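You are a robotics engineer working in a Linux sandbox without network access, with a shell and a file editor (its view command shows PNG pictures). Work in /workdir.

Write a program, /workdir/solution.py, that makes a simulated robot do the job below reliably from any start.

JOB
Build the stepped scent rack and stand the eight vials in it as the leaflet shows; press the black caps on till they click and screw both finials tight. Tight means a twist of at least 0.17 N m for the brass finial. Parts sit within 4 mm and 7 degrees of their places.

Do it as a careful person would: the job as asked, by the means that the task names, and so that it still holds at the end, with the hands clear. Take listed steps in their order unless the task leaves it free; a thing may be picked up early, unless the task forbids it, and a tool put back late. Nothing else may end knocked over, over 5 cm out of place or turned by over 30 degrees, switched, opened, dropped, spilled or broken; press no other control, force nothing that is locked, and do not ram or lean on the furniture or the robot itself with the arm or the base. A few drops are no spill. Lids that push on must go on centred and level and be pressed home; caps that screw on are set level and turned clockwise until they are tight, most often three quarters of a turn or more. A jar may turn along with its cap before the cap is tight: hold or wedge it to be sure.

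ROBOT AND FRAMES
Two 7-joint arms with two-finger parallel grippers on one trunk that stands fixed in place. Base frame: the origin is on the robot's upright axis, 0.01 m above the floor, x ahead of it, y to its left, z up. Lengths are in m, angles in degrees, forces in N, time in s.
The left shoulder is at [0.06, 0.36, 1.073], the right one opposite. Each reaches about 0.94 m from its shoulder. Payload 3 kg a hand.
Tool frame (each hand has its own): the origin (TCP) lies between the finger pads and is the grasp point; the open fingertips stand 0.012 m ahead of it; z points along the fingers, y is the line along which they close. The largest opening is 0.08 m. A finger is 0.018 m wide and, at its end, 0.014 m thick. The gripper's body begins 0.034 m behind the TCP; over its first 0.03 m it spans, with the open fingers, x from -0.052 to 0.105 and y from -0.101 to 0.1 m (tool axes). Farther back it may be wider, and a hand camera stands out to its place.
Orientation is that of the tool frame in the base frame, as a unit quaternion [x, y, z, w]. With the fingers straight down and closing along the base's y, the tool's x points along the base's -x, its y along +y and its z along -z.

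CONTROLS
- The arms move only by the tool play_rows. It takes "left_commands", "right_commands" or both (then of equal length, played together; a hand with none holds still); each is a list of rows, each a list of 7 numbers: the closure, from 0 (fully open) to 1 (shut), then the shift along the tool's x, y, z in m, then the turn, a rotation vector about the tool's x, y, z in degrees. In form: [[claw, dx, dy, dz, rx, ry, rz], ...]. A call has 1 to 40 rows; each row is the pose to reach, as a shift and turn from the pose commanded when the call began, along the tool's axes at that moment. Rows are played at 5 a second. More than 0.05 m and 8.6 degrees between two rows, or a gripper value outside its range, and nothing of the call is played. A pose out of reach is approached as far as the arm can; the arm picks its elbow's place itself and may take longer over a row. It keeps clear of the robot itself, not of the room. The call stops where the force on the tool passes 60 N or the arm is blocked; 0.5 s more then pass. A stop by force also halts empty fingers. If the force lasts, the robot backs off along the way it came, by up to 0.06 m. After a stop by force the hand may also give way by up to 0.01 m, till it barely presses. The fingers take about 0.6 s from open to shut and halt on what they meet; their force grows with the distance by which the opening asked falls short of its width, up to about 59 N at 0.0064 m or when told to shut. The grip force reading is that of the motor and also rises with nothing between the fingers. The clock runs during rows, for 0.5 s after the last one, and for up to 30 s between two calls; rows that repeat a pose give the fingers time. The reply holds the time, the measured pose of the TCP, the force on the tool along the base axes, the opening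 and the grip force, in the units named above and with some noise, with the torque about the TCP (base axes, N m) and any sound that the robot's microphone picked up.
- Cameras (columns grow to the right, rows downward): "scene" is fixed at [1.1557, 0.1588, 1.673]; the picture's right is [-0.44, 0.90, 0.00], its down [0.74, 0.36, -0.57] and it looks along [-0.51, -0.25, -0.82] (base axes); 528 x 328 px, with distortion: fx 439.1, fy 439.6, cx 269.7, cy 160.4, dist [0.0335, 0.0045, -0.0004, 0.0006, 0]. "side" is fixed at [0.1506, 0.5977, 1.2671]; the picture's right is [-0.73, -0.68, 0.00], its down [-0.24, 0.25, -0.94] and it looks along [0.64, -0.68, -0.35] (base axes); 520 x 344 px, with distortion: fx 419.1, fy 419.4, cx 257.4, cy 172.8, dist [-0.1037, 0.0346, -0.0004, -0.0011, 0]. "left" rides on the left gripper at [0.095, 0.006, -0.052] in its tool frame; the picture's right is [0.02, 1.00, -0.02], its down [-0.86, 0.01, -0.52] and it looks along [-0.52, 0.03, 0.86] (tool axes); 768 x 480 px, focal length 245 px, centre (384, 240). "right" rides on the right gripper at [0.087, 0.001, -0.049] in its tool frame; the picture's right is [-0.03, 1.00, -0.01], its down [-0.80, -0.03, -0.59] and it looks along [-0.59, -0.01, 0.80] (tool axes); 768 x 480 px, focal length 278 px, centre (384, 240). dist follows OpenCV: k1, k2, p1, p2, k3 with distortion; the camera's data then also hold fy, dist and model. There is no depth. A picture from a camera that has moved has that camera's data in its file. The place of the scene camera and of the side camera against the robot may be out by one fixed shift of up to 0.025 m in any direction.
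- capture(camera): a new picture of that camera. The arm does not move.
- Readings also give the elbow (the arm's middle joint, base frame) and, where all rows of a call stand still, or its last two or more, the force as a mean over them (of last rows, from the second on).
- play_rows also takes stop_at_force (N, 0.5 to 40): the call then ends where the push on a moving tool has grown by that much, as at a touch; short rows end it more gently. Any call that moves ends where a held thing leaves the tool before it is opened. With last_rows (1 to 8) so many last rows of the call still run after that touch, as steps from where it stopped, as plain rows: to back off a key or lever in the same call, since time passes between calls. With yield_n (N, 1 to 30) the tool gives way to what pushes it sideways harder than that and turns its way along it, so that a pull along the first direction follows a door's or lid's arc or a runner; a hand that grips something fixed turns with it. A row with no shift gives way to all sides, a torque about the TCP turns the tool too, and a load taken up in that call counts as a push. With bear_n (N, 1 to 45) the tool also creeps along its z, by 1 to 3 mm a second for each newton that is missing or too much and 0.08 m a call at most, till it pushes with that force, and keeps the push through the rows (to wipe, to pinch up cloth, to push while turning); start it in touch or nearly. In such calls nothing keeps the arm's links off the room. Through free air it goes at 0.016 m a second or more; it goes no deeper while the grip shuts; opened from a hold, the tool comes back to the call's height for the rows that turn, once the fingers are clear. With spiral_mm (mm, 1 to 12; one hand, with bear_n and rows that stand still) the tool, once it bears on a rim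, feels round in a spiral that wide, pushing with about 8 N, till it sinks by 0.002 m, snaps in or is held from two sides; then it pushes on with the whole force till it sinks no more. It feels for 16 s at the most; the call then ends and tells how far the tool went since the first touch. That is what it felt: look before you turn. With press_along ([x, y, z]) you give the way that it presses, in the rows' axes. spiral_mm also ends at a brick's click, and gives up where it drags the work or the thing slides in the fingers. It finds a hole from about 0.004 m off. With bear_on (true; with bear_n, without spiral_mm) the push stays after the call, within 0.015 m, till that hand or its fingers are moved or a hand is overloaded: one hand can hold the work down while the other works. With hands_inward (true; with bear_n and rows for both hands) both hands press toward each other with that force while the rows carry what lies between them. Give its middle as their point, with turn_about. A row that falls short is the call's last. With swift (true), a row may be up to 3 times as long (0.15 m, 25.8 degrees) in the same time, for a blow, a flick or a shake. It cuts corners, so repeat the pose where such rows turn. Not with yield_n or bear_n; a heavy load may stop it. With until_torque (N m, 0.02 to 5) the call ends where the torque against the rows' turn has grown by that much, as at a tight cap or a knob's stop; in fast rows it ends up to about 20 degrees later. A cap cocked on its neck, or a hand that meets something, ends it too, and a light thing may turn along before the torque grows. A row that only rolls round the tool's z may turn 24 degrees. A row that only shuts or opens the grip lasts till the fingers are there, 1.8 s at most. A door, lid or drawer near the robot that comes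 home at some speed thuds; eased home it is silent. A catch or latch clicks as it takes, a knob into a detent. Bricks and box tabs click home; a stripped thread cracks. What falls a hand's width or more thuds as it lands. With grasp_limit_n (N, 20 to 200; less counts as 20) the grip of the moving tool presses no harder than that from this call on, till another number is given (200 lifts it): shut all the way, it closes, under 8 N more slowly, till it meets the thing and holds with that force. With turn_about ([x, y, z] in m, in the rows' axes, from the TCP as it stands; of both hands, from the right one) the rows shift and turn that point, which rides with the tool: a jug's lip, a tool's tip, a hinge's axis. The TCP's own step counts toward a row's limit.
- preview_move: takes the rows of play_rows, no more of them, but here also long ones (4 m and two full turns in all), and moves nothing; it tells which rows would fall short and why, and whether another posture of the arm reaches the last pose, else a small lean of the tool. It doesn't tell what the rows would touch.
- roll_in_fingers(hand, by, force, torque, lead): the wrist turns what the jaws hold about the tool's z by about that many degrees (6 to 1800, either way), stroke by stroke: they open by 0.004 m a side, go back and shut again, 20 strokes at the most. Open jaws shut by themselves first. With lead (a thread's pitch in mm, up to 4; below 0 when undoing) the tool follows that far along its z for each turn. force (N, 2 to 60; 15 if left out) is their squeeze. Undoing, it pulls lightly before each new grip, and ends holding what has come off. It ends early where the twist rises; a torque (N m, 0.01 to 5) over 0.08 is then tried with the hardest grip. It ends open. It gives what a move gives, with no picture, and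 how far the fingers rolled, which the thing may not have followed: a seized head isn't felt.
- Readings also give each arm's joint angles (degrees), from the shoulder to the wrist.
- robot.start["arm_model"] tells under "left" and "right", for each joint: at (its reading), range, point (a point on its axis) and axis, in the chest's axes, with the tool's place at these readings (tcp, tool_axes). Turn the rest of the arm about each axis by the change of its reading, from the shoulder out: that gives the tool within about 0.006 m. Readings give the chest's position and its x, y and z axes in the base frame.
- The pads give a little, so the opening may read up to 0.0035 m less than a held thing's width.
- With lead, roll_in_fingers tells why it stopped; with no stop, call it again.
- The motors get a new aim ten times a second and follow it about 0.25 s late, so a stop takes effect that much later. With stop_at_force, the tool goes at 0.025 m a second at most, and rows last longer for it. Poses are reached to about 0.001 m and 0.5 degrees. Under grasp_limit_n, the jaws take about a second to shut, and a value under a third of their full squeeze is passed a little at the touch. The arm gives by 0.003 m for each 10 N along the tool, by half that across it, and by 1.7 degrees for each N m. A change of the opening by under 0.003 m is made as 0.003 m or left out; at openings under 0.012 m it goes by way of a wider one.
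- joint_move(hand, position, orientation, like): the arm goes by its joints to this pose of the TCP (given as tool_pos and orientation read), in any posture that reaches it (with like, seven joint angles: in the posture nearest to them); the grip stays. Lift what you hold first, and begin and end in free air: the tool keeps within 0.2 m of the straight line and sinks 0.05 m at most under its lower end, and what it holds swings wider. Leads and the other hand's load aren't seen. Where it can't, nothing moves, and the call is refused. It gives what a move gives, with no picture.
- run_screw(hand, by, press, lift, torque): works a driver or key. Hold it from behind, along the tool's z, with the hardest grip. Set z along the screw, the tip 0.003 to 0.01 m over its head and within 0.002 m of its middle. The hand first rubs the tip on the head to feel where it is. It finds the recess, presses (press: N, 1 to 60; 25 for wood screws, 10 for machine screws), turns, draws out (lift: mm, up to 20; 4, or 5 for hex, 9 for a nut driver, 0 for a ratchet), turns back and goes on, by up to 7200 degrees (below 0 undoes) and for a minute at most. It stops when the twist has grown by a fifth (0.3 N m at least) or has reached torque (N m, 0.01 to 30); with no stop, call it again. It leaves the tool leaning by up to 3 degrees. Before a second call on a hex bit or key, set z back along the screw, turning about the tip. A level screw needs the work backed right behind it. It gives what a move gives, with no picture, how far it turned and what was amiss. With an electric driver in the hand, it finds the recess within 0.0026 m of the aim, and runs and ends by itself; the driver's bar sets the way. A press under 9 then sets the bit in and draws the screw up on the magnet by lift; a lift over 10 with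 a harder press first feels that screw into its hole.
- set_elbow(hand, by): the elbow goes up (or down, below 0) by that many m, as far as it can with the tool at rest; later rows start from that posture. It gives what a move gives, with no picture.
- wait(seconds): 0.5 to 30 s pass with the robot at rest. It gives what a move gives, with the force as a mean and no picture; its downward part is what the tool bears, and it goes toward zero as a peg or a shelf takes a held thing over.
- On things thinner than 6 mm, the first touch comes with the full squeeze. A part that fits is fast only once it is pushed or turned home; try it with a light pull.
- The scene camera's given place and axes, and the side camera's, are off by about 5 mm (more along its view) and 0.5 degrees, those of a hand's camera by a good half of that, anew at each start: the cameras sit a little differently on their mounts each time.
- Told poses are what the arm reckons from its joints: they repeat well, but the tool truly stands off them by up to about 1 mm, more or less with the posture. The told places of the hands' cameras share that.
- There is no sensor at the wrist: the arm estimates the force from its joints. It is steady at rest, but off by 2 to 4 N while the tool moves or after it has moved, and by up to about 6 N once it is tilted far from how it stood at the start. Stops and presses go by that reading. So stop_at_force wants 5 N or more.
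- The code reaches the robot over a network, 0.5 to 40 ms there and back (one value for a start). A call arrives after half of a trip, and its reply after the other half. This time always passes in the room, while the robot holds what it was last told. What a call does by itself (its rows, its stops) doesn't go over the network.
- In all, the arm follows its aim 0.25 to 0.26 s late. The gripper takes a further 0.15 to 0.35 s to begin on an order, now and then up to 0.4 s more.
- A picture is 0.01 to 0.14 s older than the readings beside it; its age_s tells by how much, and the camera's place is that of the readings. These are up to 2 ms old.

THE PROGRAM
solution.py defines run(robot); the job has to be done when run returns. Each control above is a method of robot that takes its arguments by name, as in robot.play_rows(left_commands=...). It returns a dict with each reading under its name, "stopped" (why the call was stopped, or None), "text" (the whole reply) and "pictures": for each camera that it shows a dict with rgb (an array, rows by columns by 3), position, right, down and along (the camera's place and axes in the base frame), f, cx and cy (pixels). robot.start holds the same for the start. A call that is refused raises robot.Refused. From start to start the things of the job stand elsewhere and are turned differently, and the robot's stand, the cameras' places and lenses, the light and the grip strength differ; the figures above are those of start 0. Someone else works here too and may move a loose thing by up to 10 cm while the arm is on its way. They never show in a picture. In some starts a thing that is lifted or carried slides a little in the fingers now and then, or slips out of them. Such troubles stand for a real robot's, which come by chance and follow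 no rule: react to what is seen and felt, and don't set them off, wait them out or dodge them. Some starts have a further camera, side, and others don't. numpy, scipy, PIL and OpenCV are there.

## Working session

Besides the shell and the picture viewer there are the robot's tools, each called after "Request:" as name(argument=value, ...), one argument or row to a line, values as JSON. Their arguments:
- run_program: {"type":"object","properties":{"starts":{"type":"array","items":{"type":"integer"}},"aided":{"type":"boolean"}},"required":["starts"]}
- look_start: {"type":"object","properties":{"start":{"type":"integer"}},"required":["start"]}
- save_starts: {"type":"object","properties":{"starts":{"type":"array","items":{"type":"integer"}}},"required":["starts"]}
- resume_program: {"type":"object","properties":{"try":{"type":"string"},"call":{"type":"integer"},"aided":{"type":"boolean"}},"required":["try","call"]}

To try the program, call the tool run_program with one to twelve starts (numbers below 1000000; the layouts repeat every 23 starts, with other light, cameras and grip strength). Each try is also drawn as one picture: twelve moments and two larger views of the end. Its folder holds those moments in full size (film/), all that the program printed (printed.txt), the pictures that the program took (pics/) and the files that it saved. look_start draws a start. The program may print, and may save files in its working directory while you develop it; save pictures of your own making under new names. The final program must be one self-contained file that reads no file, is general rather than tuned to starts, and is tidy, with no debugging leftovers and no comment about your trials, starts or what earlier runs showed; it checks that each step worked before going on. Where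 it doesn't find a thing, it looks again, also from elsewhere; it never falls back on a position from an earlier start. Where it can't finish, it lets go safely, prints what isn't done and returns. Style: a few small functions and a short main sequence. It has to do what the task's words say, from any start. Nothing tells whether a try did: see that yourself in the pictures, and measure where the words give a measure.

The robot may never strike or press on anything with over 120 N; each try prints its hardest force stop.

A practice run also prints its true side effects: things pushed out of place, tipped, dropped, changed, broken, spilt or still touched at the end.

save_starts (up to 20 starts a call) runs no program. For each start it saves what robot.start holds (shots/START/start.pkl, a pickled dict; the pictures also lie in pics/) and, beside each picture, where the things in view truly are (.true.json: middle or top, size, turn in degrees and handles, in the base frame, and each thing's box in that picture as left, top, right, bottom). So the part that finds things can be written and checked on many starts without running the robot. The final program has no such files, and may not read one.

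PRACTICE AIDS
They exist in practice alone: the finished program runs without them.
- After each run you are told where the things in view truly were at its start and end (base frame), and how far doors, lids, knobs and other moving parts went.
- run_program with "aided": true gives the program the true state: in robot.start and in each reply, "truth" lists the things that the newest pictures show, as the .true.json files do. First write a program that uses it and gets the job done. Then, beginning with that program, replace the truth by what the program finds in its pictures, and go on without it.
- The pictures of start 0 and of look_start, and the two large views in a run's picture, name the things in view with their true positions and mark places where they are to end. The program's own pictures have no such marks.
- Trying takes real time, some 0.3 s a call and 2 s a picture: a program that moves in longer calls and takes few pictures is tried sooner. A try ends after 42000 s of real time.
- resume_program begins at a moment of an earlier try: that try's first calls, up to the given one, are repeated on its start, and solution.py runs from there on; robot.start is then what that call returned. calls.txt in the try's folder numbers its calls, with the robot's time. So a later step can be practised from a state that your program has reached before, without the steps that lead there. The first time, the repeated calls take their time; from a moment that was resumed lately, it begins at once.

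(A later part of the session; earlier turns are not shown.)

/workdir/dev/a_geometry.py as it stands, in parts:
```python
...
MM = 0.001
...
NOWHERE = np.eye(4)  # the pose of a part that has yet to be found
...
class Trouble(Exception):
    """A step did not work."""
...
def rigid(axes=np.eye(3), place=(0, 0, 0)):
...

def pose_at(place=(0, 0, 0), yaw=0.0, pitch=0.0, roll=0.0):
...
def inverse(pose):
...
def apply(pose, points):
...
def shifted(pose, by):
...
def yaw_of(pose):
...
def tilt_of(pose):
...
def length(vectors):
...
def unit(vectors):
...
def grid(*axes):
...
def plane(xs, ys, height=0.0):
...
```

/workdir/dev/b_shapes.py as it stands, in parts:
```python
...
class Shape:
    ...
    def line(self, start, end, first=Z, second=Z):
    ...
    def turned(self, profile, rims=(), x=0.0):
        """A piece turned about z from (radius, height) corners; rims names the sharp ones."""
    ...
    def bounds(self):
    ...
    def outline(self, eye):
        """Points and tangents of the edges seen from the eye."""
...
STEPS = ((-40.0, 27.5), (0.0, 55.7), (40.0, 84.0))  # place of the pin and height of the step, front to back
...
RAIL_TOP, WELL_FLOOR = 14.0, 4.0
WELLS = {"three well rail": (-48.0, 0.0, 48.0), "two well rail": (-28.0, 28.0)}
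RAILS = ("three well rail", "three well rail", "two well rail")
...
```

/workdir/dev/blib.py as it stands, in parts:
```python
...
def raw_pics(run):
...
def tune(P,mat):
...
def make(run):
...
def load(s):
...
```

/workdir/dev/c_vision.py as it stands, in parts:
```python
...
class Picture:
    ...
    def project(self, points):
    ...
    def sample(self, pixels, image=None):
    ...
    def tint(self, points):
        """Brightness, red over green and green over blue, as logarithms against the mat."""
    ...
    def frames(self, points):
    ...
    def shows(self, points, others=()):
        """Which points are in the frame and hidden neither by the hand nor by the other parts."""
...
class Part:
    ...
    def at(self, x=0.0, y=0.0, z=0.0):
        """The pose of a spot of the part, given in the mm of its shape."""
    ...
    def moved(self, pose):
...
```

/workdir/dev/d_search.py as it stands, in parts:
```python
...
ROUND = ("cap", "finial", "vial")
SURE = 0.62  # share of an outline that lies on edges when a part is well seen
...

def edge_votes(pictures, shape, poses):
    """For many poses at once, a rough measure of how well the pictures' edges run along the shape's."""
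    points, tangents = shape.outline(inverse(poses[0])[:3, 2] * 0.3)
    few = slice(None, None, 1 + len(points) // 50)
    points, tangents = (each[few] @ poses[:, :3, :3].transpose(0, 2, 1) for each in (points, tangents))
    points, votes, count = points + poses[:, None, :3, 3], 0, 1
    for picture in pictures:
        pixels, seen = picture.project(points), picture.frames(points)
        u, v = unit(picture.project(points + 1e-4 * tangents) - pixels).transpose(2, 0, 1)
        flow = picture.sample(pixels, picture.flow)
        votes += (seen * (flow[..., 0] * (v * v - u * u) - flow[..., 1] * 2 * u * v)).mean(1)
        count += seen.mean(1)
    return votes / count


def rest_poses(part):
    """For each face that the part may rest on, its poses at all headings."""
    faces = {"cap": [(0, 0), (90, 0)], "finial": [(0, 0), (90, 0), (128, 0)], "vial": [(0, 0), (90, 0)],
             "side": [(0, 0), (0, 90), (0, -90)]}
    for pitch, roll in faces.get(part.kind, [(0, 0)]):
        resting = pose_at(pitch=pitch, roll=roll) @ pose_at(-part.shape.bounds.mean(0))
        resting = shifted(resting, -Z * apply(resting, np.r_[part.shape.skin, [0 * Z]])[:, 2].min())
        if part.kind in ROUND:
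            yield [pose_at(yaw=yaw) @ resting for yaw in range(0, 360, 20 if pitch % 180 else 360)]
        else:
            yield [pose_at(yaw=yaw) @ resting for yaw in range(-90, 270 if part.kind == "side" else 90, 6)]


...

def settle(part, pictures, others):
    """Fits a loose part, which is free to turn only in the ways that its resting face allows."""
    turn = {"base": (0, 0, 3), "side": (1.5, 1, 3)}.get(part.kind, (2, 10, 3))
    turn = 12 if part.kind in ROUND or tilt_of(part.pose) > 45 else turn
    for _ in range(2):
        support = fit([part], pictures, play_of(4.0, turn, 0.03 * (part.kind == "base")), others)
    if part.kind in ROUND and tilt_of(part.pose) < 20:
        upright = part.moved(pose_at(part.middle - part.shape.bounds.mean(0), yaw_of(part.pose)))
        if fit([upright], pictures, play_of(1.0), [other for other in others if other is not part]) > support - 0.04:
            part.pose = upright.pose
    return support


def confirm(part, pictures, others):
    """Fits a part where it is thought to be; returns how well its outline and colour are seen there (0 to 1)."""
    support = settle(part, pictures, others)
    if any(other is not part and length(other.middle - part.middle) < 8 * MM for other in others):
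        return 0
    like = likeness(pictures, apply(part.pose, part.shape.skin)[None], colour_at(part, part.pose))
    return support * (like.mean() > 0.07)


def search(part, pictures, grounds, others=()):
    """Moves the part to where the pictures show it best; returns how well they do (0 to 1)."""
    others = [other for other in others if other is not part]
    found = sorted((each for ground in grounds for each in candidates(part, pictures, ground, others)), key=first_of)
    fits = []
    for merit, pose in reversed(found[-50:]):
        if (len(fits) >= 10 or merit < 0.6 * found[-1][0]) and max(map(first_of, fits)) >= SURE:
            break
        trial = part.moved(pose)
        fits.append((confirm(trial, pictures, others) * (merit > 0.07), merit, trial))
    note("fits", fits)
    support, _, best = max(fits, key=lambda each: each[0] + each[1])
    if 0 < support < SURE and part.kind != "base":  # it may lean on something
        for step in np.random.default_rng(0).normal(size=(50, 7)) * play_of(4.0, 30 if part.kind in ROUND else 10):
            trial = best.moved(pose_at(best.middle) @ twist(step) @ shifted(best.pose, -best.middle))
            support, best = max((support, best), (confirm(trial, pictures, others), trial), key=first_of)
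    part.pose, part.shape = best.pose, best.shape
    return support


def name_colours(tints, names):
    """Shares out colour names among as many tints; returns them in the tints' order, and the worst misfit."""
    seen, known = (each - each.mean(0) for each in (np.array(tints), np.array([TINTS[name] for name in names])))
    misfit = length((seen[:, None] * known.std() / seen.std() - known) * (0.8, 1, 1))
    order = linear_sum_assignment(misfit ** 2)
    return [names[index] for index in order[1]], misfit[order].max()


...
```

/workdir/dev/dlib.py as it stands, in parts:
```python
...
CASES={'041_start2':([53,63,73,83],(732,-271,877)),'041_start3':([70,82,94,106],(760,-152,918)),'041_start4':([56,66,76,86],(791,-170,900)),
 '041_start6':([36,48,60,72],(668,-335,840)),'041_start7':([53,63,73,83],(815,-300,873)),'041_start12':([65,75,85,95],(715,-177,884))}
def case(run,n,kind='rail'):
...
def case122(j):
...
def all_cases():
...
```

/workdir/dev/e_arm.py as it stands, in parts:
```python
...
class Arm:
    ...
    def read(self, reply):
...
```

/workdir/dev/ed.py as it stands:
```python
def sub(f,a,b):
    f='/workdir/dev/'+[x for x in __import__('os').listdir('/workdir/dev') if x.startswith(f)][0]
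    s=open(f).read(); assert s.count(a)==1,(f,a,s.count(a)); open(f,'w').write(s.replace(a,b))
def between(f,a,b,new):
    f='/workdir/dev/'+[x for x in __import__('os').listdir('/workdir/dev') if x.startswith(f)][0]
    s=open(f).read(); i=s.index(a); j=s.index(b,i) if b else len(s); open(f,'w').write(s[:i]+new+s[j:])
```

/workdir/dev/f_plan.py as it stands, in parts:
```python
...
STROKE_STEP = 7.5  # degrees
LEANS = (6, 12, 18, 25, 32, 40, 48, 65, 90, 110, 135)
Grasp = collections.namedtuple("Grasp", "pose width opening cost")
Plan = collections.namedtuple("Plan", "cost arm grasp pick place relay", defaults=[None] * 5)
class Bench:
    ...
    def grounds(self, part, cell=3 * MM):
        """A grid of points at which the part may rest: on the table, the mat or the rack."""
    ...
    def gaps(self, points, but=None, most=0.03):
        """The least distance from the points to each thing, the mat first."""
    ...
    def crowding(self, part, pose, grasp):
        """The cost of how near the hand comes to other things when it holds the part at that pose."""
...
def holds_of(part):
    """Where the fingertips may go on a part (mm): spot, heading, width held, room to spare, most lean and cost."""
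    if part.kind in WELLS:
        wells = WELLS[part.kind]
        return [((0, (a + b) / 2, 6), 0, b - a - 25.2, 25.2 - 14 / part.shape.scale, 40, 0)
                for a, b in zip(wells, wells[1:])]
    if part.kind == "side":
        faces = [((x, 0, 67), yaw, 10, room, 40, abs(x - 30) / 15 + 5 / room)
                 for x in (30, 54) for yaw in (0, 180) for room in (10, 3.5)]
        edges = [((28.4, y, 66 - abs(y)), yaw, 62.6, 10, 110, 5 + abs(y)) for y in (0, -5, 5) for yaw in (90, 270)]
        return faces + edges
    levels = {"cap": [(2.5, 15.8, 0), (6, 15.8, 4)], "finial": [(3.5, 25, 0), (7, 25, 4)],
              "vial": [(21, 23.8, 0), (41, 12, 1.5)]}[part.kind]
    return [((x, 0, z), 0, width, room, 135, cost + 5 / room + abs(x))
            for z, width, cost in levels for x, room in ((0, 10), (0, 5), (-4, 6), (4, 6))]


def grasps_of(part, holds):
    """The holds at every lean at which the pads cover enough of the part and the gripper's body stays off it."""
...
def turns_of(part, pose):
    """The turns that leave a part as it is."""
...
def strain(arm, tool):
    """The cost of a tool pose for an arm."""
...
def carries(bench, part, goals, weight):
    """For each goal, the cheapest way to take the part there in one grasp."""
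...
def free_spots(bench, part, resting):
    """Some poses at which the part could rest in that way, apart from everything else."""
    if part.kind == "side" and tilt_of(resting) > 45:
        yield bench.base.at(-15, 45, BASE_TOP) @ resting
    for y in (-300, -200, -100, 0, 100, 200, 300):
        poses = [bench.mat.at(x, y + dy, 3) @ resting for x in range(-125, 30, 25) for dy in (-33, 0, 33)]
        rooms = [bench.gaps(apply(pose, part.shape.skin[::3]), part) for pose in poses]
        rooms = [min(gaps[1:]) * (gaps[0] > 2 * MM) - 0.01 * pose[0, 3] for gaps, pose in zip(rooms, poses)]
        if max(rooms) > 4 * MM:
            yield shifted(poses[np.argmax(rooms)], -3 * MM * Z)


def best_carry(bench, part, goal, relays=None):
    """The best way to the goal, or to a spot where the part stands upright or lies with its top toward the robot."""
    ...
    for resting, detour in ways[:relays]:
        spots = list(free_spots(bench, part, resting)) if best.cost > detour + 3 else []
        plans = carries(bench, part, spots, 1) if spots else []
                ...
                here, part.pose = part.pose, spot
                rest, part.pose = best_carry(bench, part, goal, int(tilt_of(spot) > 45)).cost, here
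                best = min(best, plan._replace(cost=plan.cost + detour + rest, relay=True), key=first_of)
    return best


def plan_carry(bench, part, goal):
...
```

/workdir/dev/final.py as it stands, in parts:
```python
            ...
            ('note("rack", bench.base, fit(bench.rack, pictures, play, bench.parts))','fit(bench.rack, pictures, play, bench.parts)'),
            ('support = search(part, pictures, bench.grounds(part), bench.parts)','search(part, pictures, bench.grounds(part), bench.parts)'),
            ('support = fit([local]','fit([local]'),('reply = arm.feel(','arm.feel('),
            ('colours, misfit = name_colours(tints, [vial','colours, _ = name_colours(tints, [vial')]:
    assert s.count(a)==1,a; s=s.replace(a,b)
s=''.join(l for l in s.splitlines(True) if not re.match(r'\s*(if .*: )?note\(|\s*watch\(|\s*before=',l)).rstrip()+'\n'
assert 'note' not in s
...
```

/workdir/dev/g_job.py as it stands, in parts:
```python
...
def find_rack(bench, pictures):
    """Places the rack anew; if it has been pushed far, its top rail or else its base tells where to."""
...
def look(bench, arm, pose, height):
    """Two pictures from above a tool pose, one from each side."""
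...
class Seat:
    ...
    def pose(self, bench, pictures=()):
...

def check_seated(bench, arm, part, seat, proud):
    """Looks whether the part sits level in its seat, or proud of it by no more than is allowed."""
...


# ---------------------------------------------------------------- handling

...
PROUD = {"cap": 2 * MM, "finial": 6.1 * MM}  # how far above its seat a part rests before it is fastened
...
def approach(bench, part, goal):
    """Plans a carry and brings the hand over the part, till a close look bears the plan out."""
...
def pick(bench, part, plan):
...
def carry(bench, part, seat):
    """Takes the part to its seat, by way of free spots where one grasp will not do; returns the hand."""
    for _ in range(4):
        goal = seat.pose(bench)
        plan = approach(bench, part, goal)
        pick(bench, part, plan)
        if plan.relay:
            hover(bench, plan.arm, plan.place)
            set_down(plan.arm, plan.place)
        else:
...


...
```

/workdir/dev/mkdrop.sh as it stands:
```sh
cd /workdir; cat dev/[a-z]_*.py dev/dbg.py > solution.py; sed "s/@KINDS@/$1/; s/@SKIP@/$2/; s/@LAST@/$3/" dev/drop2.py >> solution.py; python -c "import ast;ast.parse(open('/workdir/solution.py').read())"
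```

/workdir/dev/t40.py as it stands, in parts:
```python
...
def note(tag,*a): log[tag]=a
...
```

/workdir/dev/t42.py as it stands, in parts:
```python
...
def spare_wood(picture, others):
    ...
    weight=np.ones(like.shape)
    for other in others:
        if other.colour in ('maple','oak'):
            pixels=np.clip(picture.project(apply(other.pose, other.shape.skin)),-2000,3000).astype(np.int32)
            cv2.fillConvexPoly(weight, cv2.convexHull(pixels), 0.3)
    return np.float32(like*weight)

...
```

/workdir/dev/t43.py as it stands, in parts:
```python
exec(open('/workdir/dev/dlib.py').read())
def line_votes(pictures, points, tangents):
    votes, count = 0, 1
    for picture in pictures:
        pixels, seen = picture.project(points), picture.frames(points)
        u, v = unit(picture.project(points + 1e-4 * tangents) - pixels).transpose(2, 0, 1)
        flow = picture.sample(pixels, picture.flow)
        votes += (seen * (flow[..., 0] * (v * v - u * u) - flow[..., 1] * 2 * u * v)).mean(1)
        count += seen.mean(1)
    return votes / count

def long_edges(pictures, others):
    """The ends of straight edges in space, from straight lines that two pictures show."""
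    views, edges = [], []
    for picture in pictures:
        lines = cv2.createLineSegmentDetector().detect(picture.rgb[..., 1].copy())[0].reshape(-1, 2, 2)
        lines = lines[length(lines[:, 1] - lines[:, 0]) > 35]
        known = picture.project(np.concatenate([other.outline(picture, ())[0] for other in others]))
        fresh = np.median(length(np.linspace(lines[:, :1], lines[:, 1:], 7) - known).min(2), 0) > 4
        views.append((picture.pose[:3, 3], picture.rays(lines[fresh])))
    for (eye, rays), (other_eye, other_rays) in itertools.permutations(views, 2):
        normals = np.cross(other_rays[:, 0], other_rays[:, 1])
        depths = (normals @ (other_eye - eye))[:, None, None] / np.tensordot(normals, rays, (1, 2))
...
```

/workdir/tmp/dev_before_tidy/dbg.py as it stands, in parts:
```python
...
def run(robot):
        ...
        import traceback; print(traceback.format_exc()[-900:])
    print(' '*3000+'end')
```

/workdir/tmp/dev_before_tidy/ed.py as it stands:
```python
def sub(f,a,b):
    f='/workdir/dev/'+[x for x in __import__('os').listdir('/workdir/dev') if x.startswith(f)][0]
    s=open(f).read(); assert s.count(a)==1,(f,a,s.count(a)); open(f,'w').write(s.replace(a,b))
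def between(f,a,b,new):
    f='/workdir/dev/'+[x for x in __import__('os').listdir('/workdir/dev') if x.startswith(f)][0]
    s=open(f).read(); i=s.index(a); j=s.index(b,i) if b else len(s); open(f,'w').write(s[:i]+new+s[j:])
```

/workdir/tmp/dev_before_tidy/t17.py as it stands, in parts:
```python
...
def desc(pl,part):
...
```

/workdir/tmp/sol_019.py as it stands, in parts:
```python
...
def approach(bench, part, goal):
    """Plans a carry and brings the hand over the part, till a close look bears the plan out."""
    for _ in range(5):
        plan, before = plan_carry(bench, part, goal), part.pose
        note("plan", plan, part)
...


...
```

```bash
cd /workdir; python - <<'EOF'
exec(open('dev/ed.py').read())
between('d_','def edge_votes(','def rest_poses(','''def line_votes(pictures, points, tangents):
    """For each row of points, a rough measure of how well the pictures' edges run along it."""
    votes, count = 0, 1
    for picture in pictures:
        pixels, seen = picture.project(points), picture.frames(points)
        u, v = unit(picture.project(points + 1e-4 * tangents) - pixels).transpose(2, 0, 1)
        flow = picture.sample(pixels, picture.flow)
        votes += (seen * (flow[..., 0] * (v * v - u * u) - flow[..., 1] * 2 * u * v)).mean(1)
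        count += seen.mean(1)
    return votes / count


def edge_votes(pictures, shape, poses):
    """The votes for a shape's outline at many poses that have the same face up."""
    points, tangents = shape.outline(inverse(poses[0])[:3, 2] * 0.3)
    few = slice(None, None, 1 + len(points) // 50)
    points, tangents = (each[few] @ poses[:, :3, :3].transpose(0, 2, 1) for each in (points, tangents))
    return line_votes(pictures, points + poses[:, None, :3, 3], tangents)


''')
sub('d_','def settle(','''def stray_edges(pictures, others):
    """The ends of straight edges in space, from lines in pairs of pictures that no known part accounts for."""
    views, edges = [], []
    for picture in pictures:
        lines = cv2.createLineSegmentDetector().detect(picture.rgb[..., 1].copy())[0].reshape(-1, 2, 2)
        lines = lines[length(lines[:, 1] - lines[:, 0]) > 35]
        known = picture.project(np.concatenate([other.outline(picture, ())[0] for other in others]))
        misses = length(np.linspace(lines[:, :1], lines[:, 1:], 7) - known).min(2, initial=9)
        views.append((picture.pose[:3, 3], picture.rays(lines[np.median(misses, 0) > 4])))
    for (eye, rays), (other_eye, other_rays) in itertools.permutations(views, 2):
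        normals = np.cross(other_rays[:, 0], other_rays[:, 1])
        depths = (normals @ (other_eye - eye))[:, None, None] / (np.tensordot(normals, rays, (1, 2)) + 1e-12)
        ends = eye + depths[..., None] * rays
        between = (other_rays[:, None] - unit(ends.mean(2, keepdims=True) - other_eye)).prod(2).sum(2) < 0
        edges.append(ends[between])
    return np.concatenate(edges)


def tumbled_poses(rail, pictures, ground, others):
    """Poses at any height and slant that lay a rail along the stray edges above the ground."""
    ends, (low, high) = stray_edges(pictures, others), rail.shape.bounds
    inside = ((ends > ground.min((0, 1)) + 0.01) & (ends < ground.max((0, 1)) + 0.1 * Z)).all((1, 2))
    ends = ends[inside & (abs(length(ends[:, 1] - ends[:, 0]) - 0.13) < 0.09)][:30000]
    if len(ends):
        points, along = np.linspace(ends[:, 0], ends[:, 1], 12, axis=1), unit(ends[:, 1] - ends[:, 0])
        votes = line_votes(pictures, points, along[:, None])
        votes *= np.all([other.gaps(points) > 3 * MM for other in others], 0).mean(1)
    for _ in range(min(len(ends), 16)):
        (start, end), y = ends[votes.argmax()], along[votes.argmax()]
        x, slack = unit(np.cross(y, Z)), high[1] - length(end - start) / 2
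        edge = rigid(np.stack([x, y, np.cross(x, y)], 1), (start + end) / 2)
        spots = grid((low[0], high[0]), np.linspace(-slack, slack, 9), (low[2], high[2])).reshape(-1, 3)
        poses = np.array([[edge @ pose_at(pitch=pitch)] for pitch in range(90, 270, 10)]) @ [*map(pose_at, -spots)]
        yield poses.reshape(-1, 4, 4)[np.argmax([edge_votes(pictures, rail.shape, row) for row in poses])]
        votes[length(np.cross(ends - start, y)).max(1) < 5 * MM] = 0


def face_wells(rail, pictures):
    """The rail, turned over if its wells, which look dark, are rather on its other face."""
    def darkness(turned):
        rows = apply(turned.pose, plane((-15.5, 0, 15.5), range(-60, 61, 4), RAIL_TOP + 1) * turned.shape.size)
        light = np.hstack([picture.tint(rows)[:, picture.shows(rows[1], [turned]), 0] for picture in pictures])
        note("dark", ((light[1] < light.mean(0) - 0.3).sum() + 3) / (len(light[1]) + 20), len(light[1]))
        return ((light[1] < light.mean(0) - 0.3).sum() + 3) / (len(light[1]) + 20)
    return max(rail, rail.moved(rail.at(z=RAIL_TOP) @ pose_at(pitch=180)), key=darkness)


def settle(''')
sub('d_','''    if 0 < support < SURE and part.kind != "base":''','''    if support < SURE and part.kind in WELLS:
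        for trial in map(part.moved, tumbled_poses(part, pictures, grounds[0], others)):
            settle(trial, pictures, others)
            trial = face_wells(trial, pictures)
            support, best = max((support, best), (confirm(trial, pictures, others), trial), key=first_of)
    if 0 < support < SURE and part.kind != "base":''')
sub('d_','''    if any(other is not part and length(other.middle - part.middle) < 8 * MM for other in others):
        return 0
''','''    for other in others:
        if other is not part and min(length(other.middle - part.middle), other.gaps(part.middle) + 13 * MM) < 8 * MM:
            return 0
''')
EOF
cat > dev/t44.py <<'EOF'
exec(open('/workdir/dev/dlib.py').read())
for name,P,B,part,t in itertools.islice(all_cases(),int(sys.argv[1]),None,2):
    t0=time.time(); s=search(part,P,B.grounds(part),B.parts); t0=time.time()-t0
    D=[]; old=note; note=lambda tag,*a:D.append('%.2f/%d'%a); face_wells(part,P); note=old
    print(name,'%.0fs %.2f d%.0f t%.0f'%(t0,s,length(part.middle-t)/MM,tilt_of(part.pose)),*D,flush=True)
    pickle.dump(part.pose,open('/workdir/tmp/bench/rail_%s.pkl'%name.replace('/','_'),'wb'))
EOF
export OMP_NUM_THREADS=1 OPENBLAS_NUM_THREADS=1; (python dev/t44.py 0 > tmp/a.txt 2>&1 & python dev/t44.py 1 > tmp/b.txt 2>&1; wait); paste tmp/a.txt tmp/b.txt
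```

```text
2/53 22s 0.75 d1 t14 0.54/292 0.15/0	2/63 23s 0.79 d1 t14 0.55/280 0.15/0
2/73 23s 0.81 d1 t14 0.54/275 0.15/0	2/83 26s 0.82 d1 t14 0.56/286 0.15/0
3/70 23s 0.74 d2 t180 0.15/0 0.01/200	3/82 23s 0.70 d2 t180 0.15/0 0.01/249
3/94 41s 0.53 d1 t1 0.02/150 0.15/0	3/106 26s 0.71 d1 t180 0.15/0 0.01/243
4/56 20s 0.82 d1 t0 0.55/244 0.15/0	4/66 24s 0.79 d1 t0 0.55/245 0.15/0
4/76 22s 0.80 d1 t0 0.55/217 0.15/0	4/86 20s 0.73 d1 t0 0.53/238 0.15/0
6/36 17s 0.63 d9 t149 0.15/0 0.03/198	6/48 20s 0.74 d2 t177 0.15/0 0.01/257
6/60 17s 0.63 d1 t177 0.15/0 0.01/197	6/72 17s 0.76 d1 t178 0.15/0 0.01/226
7/53 38s 0.42 d238 t4 0.44/249 0.15/0	7/63 21s 0.68 d1 t26 0.39/189 0.30/36
7/73 42s 0.46 d213 t1 0.42/248 0.15/0	7/83 27s 0.73 d1 t26 0.35/187 0.15/0
12/65 26s 0.70 d1 t45 0.55/267 0.15/0	12/75 23s 0.76 d1 t45 0.54/284 0.15/0
12/85 44s 0.50 d193 t50 0.21/164 0.03/69	12/95 25s 0.72 d1 t45 0.56/280 0.15/0
122/0 38s 0.40 d153 t134 0.15/0 0.07/143	122/1 35s 0.41 d150 t132 0.15/0 0.04/162
122/2 22s 0.67 d1 t144 0.15/0 0.02/183	122/3 42s 0.56 d2 t143 0.15/0 0.01/229
```

```bash
cd /workdir; python - <<'EOF'
exec(open('dev/ed.py').read())
sub('d_','''    if support < SURE and part.kind in WELLS:
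        for trial in map(part.moved, tumbled_poses(part, pictures, grounds[0], others)):
            settle(trial, pictures, others)
            trial = face_wells(trial, pictures)
            support, best = max((support, best), (confirm(trial, pictures, others), trial), key=first_of)
''','')
s=open('dev/d_search.py').read()
i,j=s.index('def stray_edges('),s.index('def settle(')
block=s[i:j]; s=s[:i]+s[j:]
a,b=block.index('def tumbled_poses('),block.index('def face_wells(')
block=block[:a]+'''def strongest_edges(ends, pictures, others):
    """Of edges in space, those that lie clear of the known things and that all pictures bear out best."""
    points, along = np.linspace(ends[:, 0], ends[:, 1], 12, axis=1), unit(ends[:, 1] - ends[:, 0])
    clear = np.all([other.gaps(points) > 3 * MM for other in others], 0)
    votes = line_votes(pictures, points, along[:, None]) * clear.mean(1)
    for _ in range(20):
        best = votes.argmax()
        yield ends[best]
        votes[length(np.cross(ends - ends[best, 0], along[best])).max(1) < 5 * MM] = 0


def lay_along(rail, start, end, pictures):
    """The rail at its likeliest pose that puts one of its long edges on a line."""
    y, (low, high) = unit(end - start), rail.shape.bounds
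    x, slack = unit(np.cross(y, Z)), high[1] - length(end - start) / 2
    edge = rigid(np.stack([x, y, np.cross(x, y)], 1), (start + end) / 2)
    spots = grid((low[0], high[0]), np.linspace(-slack, slack, 13), (low[2], high[2])).reshape(-1, 3)
    rows = [edge @ pose_at(pitch=pitch) @ [pose_at(-spot) for spot in spots] for pitch in range(90, 270, 10)]
    return rail.moved(np.concatenate(rows)[np.argmax([edge_votes(pictures, rail.shape, row) for row in rows])])


'''+block[b:]+'''def find_tumbled(rail, pictures, parts, mat, leaflet):
    """Looks for a fallen rail at any height and slant over the mat, and either way up."""
    known = [mat, leaflet, *(part for part in parts if part is not rail)]
    ends, fits = stray_edges(pictures, known), [(confirm(rail, pictures, parts), rail.pose)]
    inside = (abs(apply(inverse(mat.pose), ends) - (-0.04, 0, 0.07)) < (0.17, 0.47, 0.07)).all((1, 2))
    ends = ends[inside & (abs(length(ends[:, 1] - ends[:, 0]) - 0.13) < 0.09)][:30000]
    for start, end in strongest_edges(ends, pictures, known) if len(ends) else ():
        trial = lay_along(rail, start, end, pictures)
        settle(trial, pictures, known[2:])
        trial = face_wells(trial, pictures)
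        fits.append((confirm(trial, pictures, known[2:]), trial.pose))
    rail.pose = max(fits, key=first_of)[1]
    note("tumbled", rail, max(fits, key=first_of)[0])


'''
k=s.index('def name_colours(')
open('dev/d_search.py','w').write(s[:k]+block+s[k:])
sub('g_','''        support = search(part, pictures, bench.grounds(part), bench.parts)
        note("found", part, support)
''','''        support = search(part, pictures, bench.grounds(part), bench.parts)
        note("found", part, support)
        if support < SURE and part.kind in WELLS:
            find_tumbled(part, pictures, bench.parts, bench.mat, bench.leaflet)
''')
s=open('dev/t44.py').read()
s=s.replace("s=search(part,P,B.grounds(part),B.parts)","find_tumbled(part,P,B.parts,B.mat,B.leaflet); s=confirm(part,P,B.parts)")
open('dev/t44.py','w').write(s)
EOF
cat dev/final.py; export OMP_NUM_THREADS=1 OPENBLAS_NUM_THREADS=1; (python dev/t44.py 0 > tmp/a.txt 2>&1 & python dev/t44.py 1 > tmp/b.txt 2>&1; wait); paste tmp/a.txt tmp/b.txt
```

```text
import glob,re
s=''.join(open(f).read() for f in sorted(glob.glob('/workdir/dev/[a-z]_*.py')))
for a,b in [('note("BASE", base, search(base, pictures, bench.grounds(base, 6 * MM)))','search(base, pictures, bench.grounds(base, 6 * MM))'),
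            ('note("rack", bench.base, fit(bench.rack, pictures, play, bench.parts))','fit(bench.rack, pictures, play, bench.parts)'),
            ('support = search(part, pictures, bench.grounds(part), bench.parts)','search(part, pictures, bench.grounds(part), bench.parts)'),
            ('support = fit([local]','fit([local]'),('reply = arm.feel(','arm.feel('),
            ('colours, misfit = name_colours(tints, [vial','colours, _ = name_colours(tints, [vial')]:
    assert s.count(a)==1,a; s=s.replace(a,b)
s=''.join(l for l in s.splitlines(True) if not re.match(r'\s*(if .*: )?note\(|\s*watch\(|\s*before=',l)).rstrip()+'\n'
assert 'note' not in s
open('/workdir/solution.py','w').write(s)
2/53 20s 0.75 d1 t14 0.54/292 0.15/0	2/63 21s 0.79 d1 t14 0.55/280 0.15/0
2/73 20s 0.81 d1 t14 0.54/275 0.15/0	2/83 17s 0.82 d1 t14 0.56/286 0.15/0
3/70 17s 0.74 d2 t180 0.15/0 0.01/200	3/82 17s 0.70 d2 t180 0.15/0 0.01/249
3/94 19s 0.66 d1 t179 0.15/0 0.02/150	3/106 19s 0.71 d1 t180 0.15/0 0.01/243
4/56 23s 0.82 d1 t0 0.55/244 0.15/0	4/66 19s 0.79 d1 t0 0.55/245 0.15/0
4/76 20s 0.80 d1 t0 0.55/217 0.15/0	4/86 21s 0.73 d1 t0 0.53/238 0.15/0
6/36 19s 0.63 d9 t149 0.15/0 0.03/198	6/48 20s 0.74 d2 t177 0.15/0 0.01/257
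6/60 19s 0.63 d1 t177 0.15/0 0.01/197	6/72 20s 0.76 d1 t178 0.15/0 0.01/226
7/53 20s 0.27 d165 t93 0.09/131 0.15/0	7/63 21s 0.68 d1 t26 0.39/189 0.30/36
7/73 22s 0.76 d1 t26 0.43/144 0.15/0	7/83 20s 0.73 d1 t26 0.35/187 0.15/0
12/65 22s 0.70 d1 t45 0.55/267 0.15/0	12/75 18s 0.76 d1 t45 0.54/284 0.15/0
12/85 20s 0.75 d1 t45 0.51/237 0.15/0	12/95 20s 0.72 d1 t45 0.56/280 0.15/0
122/0 20s 0.68 d4 t141 0.18/31 0.02/162	122/1 19s 0.51 d2 t142 0.15/0 0.01/227
122/2 20s 0.67 d1 t144 0.15/0 0.02/183	122/3 20s 0.53 d2 t143 0.15/0 0.01/229
```

```bash
cd /workdir
python - <<'EOF'
exec(open('dev/ed.py').read())
s=open('dev/final.py').read()
s=s.replace("""            ('support = search(part, pictures, bench.grounds(part), bench.parts)','search(part, pictures, bench.grounds(part), bench.parts)'),\n""","")
open('dev/final.py','w').write(s)
sub('f_','''        wells = WELLS[part.kind]
        return [((0, (a + b) / 2, 6), 0, b - a - 25.2, 25.2 - 14 / part.shape.scale, 40, 0)
                for a, b in zip(wells, wells[1:])]
''','''        wells, room = WELLS[part.kind], 25.2 - 14 / part.shape.scale
        ends = [((0, y, 1), 90, 37, 10, 135, 4) for y in (94, 84) if tilt_of(part.pose) > 50]
        return ends + [((0, (a + b) / 2, 6), 0, b - a - 25.2, room, 40, 0) for a, b in zip(wells, wells[1:])]
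''')
sub('f_','''    for y in (-300, -200, -100, 0, 100, 200, 300):
        poses = [bench.mat.at(x, y + dy, 3) @ resting for x in range(-125, 30, 25) for dy in (-33, 0, 33)]
''','''    height = 10 if part.kind in WELLS and tilt_of(resting) < 45 else 3  # a rail may lie on the battens
    for y in (-300, -200, -100, 0, 100, 200, 300):
        poses = [bench.mat.at(x, y + dy, height) @ resting for x in range(-125, 60, 25) for dy in (-33, 0, 33)]
''')
between('f_','def best_carry(','''        spots = list(free''','''def rests_between(part):
    """How a part may be set down for a new grasp, and at what cost: upright, on end, or its top toward the robot."""
    rests = [(np.eye(4), 7)]
    if part.kind not in ROUND:
        rests += [(pose_at(yaw=yaw), 20) for yaw in (-90, 90)]
    if part.kind in WELLS and tilt_of(part.pose) > 100:
        rests.append((pose_at(part.shape.bounds[1, 1] * Z, roll=90), 7))
    for pose in itertools.chain(*rest_poses(part)):
        if pose[0, 2] < -0.999 and tilt_of(part.pose) > 45:
            rests += [(shifted(pose, 0.05 * X), 20)] * (part.kind in ROUND)  # what rolls is kept from the edge
            rests.append((pose, 28))
    return rests


def best_carry(bench, part, goal, relays=None):
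    """The best way to the goal, or to a free spot from which another grasp leads on."""
    direct = part.kind == "side" or tilt_of(part.pose) < (5 if part.kind in ROUND else 50)
    best = carries(bench, part, [goal], 2)[0] if direct else Plan(math.inf)
    for resting, detour in rests_between(part)[:relays]:
''')
EOF
cat > dev/t45.py <<'EOF'
exec(open('/workdir/dev/dlib.py').read())
for name,P,B,part,t in itertools.islice(all_cases(),2,None,4):
    part.pose=pickle.load(open('/workdir/tmp/bench/rail_%s.pkl'%name.replace('/','_'),'rb')); i=len(B.rack)-3
    G=B.base.at(STEPS[i][0],0,6+STEPS[i][1]); out=''; t0=time.time()
    for k in range(4):
        try: pl=plan_carry(B,part,G)
        except Trouble: out+=' FAIL'; break
        out+=' '+desc(pl,part)+'@%.0f,%.0f'%tuple((inverse(B.mat.pose)@pl.place)[:2,3]/MM); part.pose=pl.place
        if not pl.relay: break
    print(name,out,'%.0fs'%(time.time()-t0),flush=True)
EOF
python dev/t45.py
```

```text
2/73  R 1[w33 -41/14>-3/0]@-0,0 0s
3/94  R* 49[w46 67/45>91/45]@-124,0 R* 25[w46 91/42>-89/48]@-124,-264 R 1[w41 1/6>1/6]@40,0 4s
4/76  R 0[w32 6/0>6/0]@0,-0 0s
6/60  FAIL 1s
7/73  R 2[w32 5/26>2/0]@1,2 0s
12/85  R 6[w33 -32/40>2/6]@1,0 0s
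122/2  FAIL 2s
```

```bash
cd /workdir; sed -i 's/for x in range(-125, 60, 25)/for x in range(-125, 30, 25)/' dev/f_plan.py; cat > dev/t46.py <<'EOF'
exec(open('/workdir/dev/dlib.py').read())
for name,(P,B,part) in (('6/60',case('041_start6',60)),('122/2',case122(2))):
    part.pose=pickle.load(open('/workdir/tmp/bench/rail_%s.pkl'%name.replace('/','_'),'rb'))
    print(name,[(round(g.pose[1,3]*1000),round(180-tilt_of(g.pose)),round(g.pose[1,2],1)) for g in grasps_of(part,holds_of(part)[:2])])
    R=rests_between(part); spots=list(free_spots(B,part,R[3][0]))
    print([(np.round((inverse(B.mat.pose)@s)[:2,3]/MM).tolist(),round(p.cost,1)) for s,p in zip(spots,carries(B,part,spots,1))])
    for g in grasps_of(part,holds_of(part)[:2]):
        if tilt_of(g.pose)<80: print(round(g.pose[1,3]*1000),round(180-tilt_of(g.pose)),round(g.pose[1,2],1),[(round(strain(B.arms[0],part.pose@t@g.pose),1),round(B.crowding(part,part.pose@t,g),1)) for t in turns_of(part,part.pose)])
    part.pose=spots[3]; spots=list(free_spots(B,part,R[0][0]))
    print([(np.round((inverse(B.mat.pose)@s)[:2,3]/MM).tolist(),round(p.cost,1)) for s,p in zip(spots,carries(B,part,spots,1) if spots else [])])
EOF
python dev/t46.py
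```

```text
6/60 [(91, 0, np.float64(0.0)), (92, 6, np.float64(-0.1)), (91, 6, np.float64(0.1)), (93, 12, np.float64(-0.2)), (90, 12, np.float64(0.2)), (94, 18, np.float64(-0.3)), (89, 18, np.float64(0.3)), (94, 25, np.float64(-0.4)), (95, 32, np.float64(-0.5)), (96, 40, np.float64(-0.6)), (97, 48, np.float64(-0.7)), (98, 65, np.float64(-0.9)), (98, 90, np.float64(-1.0)), (84, 90, np.float64(1.0)), (98, 110, np.float64(-0.9)), (96, 135, np.float64(-0.7)), (86, 135, np.float64(0.7)), (82, 0, np.float64(0.0)), (82, 6, np.float64(-0.1)), (81, 6, np.float64(0.1)), (83, 12, np.float64(-0.2)), (80, 12, np.float64(0.2)), (84, 18, np.float64(-0.3)), (79, 18, np.float64(0.3)), (85, 25, np.float64(-0.4)), (85, 32, np.float64(-0.5)), (86, 40, np.float64(-0.6)), (87, 48, np.float64(-0.7)), (88, 65, np.float64(-0.9)), (89, 90, np.float64(-1.0)), (75, 90, np.float64(1.0)), (88, 110, np.float64(-0.9)), (87, 135, np.float64(-0.7)), (77, 135, np.float64(0.7))]
[([-49.0, -259.0], inf), ([-49.0, -194.0], inf), ([-49.0, -129.0], inf), ([-121.0, 0.0], inf), ([-121.0, 129.0], inf), ([-97.0, 162.0], inf), ([-121.0, 292.0], inf)]
98 110 -0.9 [(inf, np.float64(4849.9)), (inf, np.float64(2885.6))]
96 135 -0.7 [(6.2, np.float64(4231.4)), (8.4, np.float64(2151.3))]
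86 135 0.7 [(7.4, np.float64(164.7)), (6.2, np.float64(76.1))]
88 110 -0.9 [(inf, np.float64(4769.9)), (inf, np.float64(2861.0))]
87 135 -0.7 [(6.2, np.float64(4206.0)), (8.3, np.float64(2160.6))]
77 135 0.7 [(7.4, np.float64(216.5)), (6.2, np.float64(46.4))]
[([-49.0, -324.0], np.float64(17.1)), ([-49.0, -226.0], inf)]
122/2 [(90, 0, np.float64(0.0)), (91, 6, np.float64(-0.1)), (89, 6, np.float64(0.1)), (92, 12, np.float64(-0.2)), (89, 12, np.float64(0.2)), (92, 18, np.float64(-0.3)), (88, 18, np.float64(0.3)), (93, 25, np.float64(-0.4)), (94, 32, np.float64(-0.5)), (95, 40, np.float64(-0.6)), (95, 48, np.float64(-0.7)), (97, 65, np.float64(-0.9)), (97, 90, np.float64(-1.0)), (83, 90, np.float64(1.0)), (97, 110, np.float64(-0.9)), (95, 135, np.float64(-0.7)), (85, 135, np.float64(0.7)), (81, 0, np.float64(0.0)), (81, 6, np.float64(-0.1)), (80, 6, np.float64(0.1)), (82, 12, np.float64(-0.2)), (79, 12, np.float64(0.2)), (83, 18, np.float64(-0.3)), (78, 18, np.float64(0.3)), (84, 25, np.float64(-0.4)), (84, 32, np.float64(-0.5)), (85, 40, np.float64(-0.6)), (86, 48, np.float64(-0.7)), (87, 65, np.float64(-0.9)), (88, 90, np.float64(-1.0)), (74, 90, np.float64(1.0)), (87, 110, np.float64(-0.9)), (86, 135, np.float64(-0.7)), (76, 135, np.float64(0.7))]
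[([-120.0, -256.0], inf), ([24.0, -192.0], inf), ([-120.0, -64.0], inf), ([-120.0, 128.0], inf), ([-120.0, 160.0], np.float64(16.5)), ([-120.0, 319.0], np.float64(16.0))]
97 110 -0.9 [(inf, np.float64(54709.7)), (inf, np.float64(331.5))]
95 135 -0.7 [(inf, np.float64(5370.2)), (inf, np.float64(0.0))]
85 135 0.7 [(4.1, np.float64(418.6)), (inf, np.float64(2.1))]
87 110 -0.9 [(inf, np.float64(59140.4)), (inf, np.float64(393.4))]
86 135 -0.7 [(inf, np.float64(4174.0)), (inf, np.float64(0.0))]
76 135 0.7 [(4.1, np.float64(446.3)), (inf, np.float64(0.3))]
[([-120.0, -319.0], np.float64(17.1)), ([24.0, -223.0], inf)]
```

```bash
cd /workdir; python - <<'EOF'
exec(open('dev/ed.py').read())
sub('f_','65, 90, 110, 135)','65, 90, 110, 135, 160, 180)')
sub('f_','''        ends = [((0, y, 1), 90, 37, 10, 135, 4) for y in (94, 84) if tilt_of(part.pose) > 50]
        return ends + [''','''        edges = [((0, y, 1), 90, 37, 10, 180, 3 + y / 90) for y in (0, 30, 60, 90) if tilt_of(part.pose) > 50]
        return edges + [''')
between('f_','def rests_between(','    for pose in itertools.chain','''def rests_between(part):
    """How a part may be set down for a new grasp, and at what cost; an overturned rail is righted over its end."""
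    rests, (_, end, top) = [(np.eye(4), 7)], part.shape.bounds[1]
    if part.kind in WELLS and tilt_of(part.pose) > 100:
        rests += [(pose_at(end * Z, roll=90), 7), (pose_at(top * Z, pitch=180), 7)]
    elif part.kind not in ROUND:
        rests += [(pose_at(yaw=yaw), 20) for yaw in (-90, 90)]
''')
sub('f_','''        if pose[0, 2] < -0.999 and tilt_of(part.pose) > 45:
''','''        if pose[0, 2] < -0.999 and tilt_of(part.pose) > 45:  # lying with its top toward the robot
''')
sub('f_','int(tilt_of(spot) > 45)).cost','round(tilt_of(spot) / 90)).cost')
EOF
python dev/t45.py
```

```text
2/73  R 1[w33 -41/14>-3/0]@-0,0 0s
3/94  R* 47[w46 67/45>91/45]@-124,0 R* 24[w46 91/50>91/40]@-124,-264 R 1[w41 1/6>1/6]@40,0 4s
4/76  R 0[w32 6/0>6/0]@0,-0 0s
6/60  FAIL 1s
7/73  R 2[w32 5/26>2/0]@1,2 0s
12/85  R 6[w33 -32/40>2/6]@1,0 0s
122/2  R* 46[w45 100/35>-88/45]@-120,-256 R* 23[w45 92/50>92/40]@-120,-319 R 0[w32 2/0>2/0]@-1,0 4s
```

```bash
cd /workdir
cat > dev/t46.py <<'EOF'
exec(open('/workdir/dev/dlib.py').read())
P,B,part=case('041_start6',60)
part.pose=pickle.load(open('/workdir/tmp/bench/rail_6_60.pkl','rb'))
loc=lambda s:np.round((inverse(B.mat.pose)@s)[:2,3]/MM).tolist()
print([(q.kind[:3],loc(q.pose),round(yaw_of(q.pose))) for q in B.loose if q.kind!='vial'])
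R=rests_between(part)
def show(k):
    spots=list(free_spots(B,part,R[k][0])); print(k,[(loc(s),float(round(p.cost,1))) for s,p in zip(spots,carries(B,part,spots,1) if spots else [])]); return spots
s=show(2); part.pose=s[0]; s=show(1); part.pose=s[0]; s=show(0)
EOF
python dev/t46.py
```

```text
[('thr', [-117.0, -242.0], 1), ('thr', [-88.0, -111.0], -151), ('two', [25.0, -228.0], -10), ('cap', [-164.0, 150.0], 0), ('cap', [-101.0, 210.0], 0), ('cap', [-168.0, -51.0], 0), ('cap', [-95.0, 39.0], 0), ('fin', [-139.0, 61.0], 0), ('fin', [-155.0, -89.0], 43)]
2 []Traceback (most recent call last):
  File "/workdir/dev/t46.py", line 9, in <module>
    s=show(2); part.pose=s[0]; s=show(1); part.pose=s[0]; s=show(0)
                         ~^^^
IndexError: list index out of range
```

```bash
cd /workdir; python - <<'EOF'
exec(open('dev/ed.py').read())
sub('f_','part.kind in WELLS and tilt_of(resting) < 45 else 3','part.kind in WELLS and abs(resting[2, 2]) > 0.5 else 3')
EOF
python dev/t45.py; cat > dev/t47.py <<'EOF'
exec(open('/workdir/dev/dlib.py').read())
A=raw_pics('037_start123')
if not os.path.exists('/workdir/tmp/bench/x123.pkl'):
    make('037_start123'); os.rename('/workdir/tmp/bench/123.pkl','/workdir/tmp/bench/x123.pkl')
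_,B=load('x123'); b=B.base; sc=b.shape.scale
B.rack+=[Part('side','oak',b.at(0,y,6),sc) for y in (-90,90)]+[Part(RAILS[i],'maple',b.at(STEPS[i][0],0,6+STEPS[i][1]),sc) for i in (0,1,2)]+[Part('cap','black',b.at(STEPS[i][0],y,20+STEPS[i][1]),sc) for i in (0,1) for y in (-90,90)]+[Part('finial','brass',b.at(40,-90,104),sc)]
part=B.loose[-1]; B.loose=[part]
for c in (524,552,581,608):
    k=[i for i,p in enumerate(A) if p.d['call']==c][0]; P=A[k:k+10]; tune(P,B.mat.pose); find_rack(B,P); part.pose=NOWHERE
    s=search(part,P,B.grounds(part),B.parts); print(c,'%.2f'%s,apply(inverse(b.pose),part.middle)/b.shape.size,part.pose[:3,2],tilt_of(part.pose))
    try: print(desc(plan_carry(B,part,b.at(40,90,104)),part))
    except Trouble: print('FAIL')
EOF
python dev/t47.py
```

```text
2/73  R 1[w33 -41/14>-3/0]@-0,0 0s
3/94  R* 47[w46 67/45>91/45]@-124,0 R* 24[w46 91/50>91/40]@-124,-264 R 1[w41 1/6>1/6]@40,0 6s
4/76  R 0[w32 6/0>6/0]@0,-0 0s
6/60  R* 61[w46 -61/18>93/20]@-49,-226 R* 47[w46 93/45>-87/45]@-49,-259 R* 23[w46 93/50>93/40]@-49,-226 R 0[w33 3/0>3/0]@-39,-0 11s
7/73  R 2[w32 5/26>2/0]@1,2 0s
12/85  R 6[w33 -32/40>2/6]@1,0 0s
122/2  R* 46[w45 100/35>-88/45]@-120,-256 R* 23[w45 92/50>92/40]@-120,-319 R 0[w32 2/0>2/0]@-1,0 4s
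037_start123 3 0.811640202999115
524 0.58 [-2.0069 48.5983 80.5356] [-0.3061  0.9042  0.2979] 72.66932648108053
FAIL
552 0.53 [-106.6995  287.8504   14.1849] [0. 0. 1.] 0.0
R 1[w32 25/6>12/6]
581 0.58 [ -0.0969 322.9254  26.9083] [0. 0. 1.] 0.0
R 2[w32 29/12>12/12]
608 0.62 [-2.2787 48.7366 80.6867] [-0.3221  0.9143  0.2457] 75.77806824774211
FAIL
```

```bash
cd /workdir; python - <<'EOF'
exec(open('dev/ed.py').read())
between('g_','def check_seated(','# ---------------------------------------------------------------- handling','''def sits(part, goal, proud):
    """Whether the part sits level at the goal, or proud of it by no more than is allowed."""
    x, y, z = part.middle - part.moved(goal).middle
    return math.hypot(x, y) < 3 * MM and -5 * MM < z < proud + 2 * MM and tilt_of(part.pose) < 6


def check_seated(bench, arm, part, seat, proud):
    pictures = look(bench, arm, arm.aim, 0.02)
    goal = seat.pose(bench, pictures)
    support = settle(part, pictures, bench.parts)
    note("placed", part, support, part.moved(goal))
    if support < 0.45 or not sits(part, goal, proud):
        raise Trouble("it does not sit in its place")
    part.pose = shifted(goal, (part.middle - goal[:3, 3]) * (1, 1, 0)) if part.kind == "finial" else goal


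''')
sub('g_','''        plan = approach(bench, part, goal)
        pick(''','''        plan = approach(bench, part, goal)
        if sits(part, goal, PROUD.get(part.kind, 0)):
            return plan.arm
        pick(''')
sub('g_','''    for _ in range(4):
        goal = seat.pose(bench)''','''    for _ in range(5):
        goal = seat.pose(bench)''')
EOF
sed -i "s/print(' '\*3000+'end')/print(' '*3000+'end')/" dev/dbg.py
bash dev/mkdrop.sh "RAILS+('finial','cap','vial')" "()" "'vial'"
```

```text
(no output)
```

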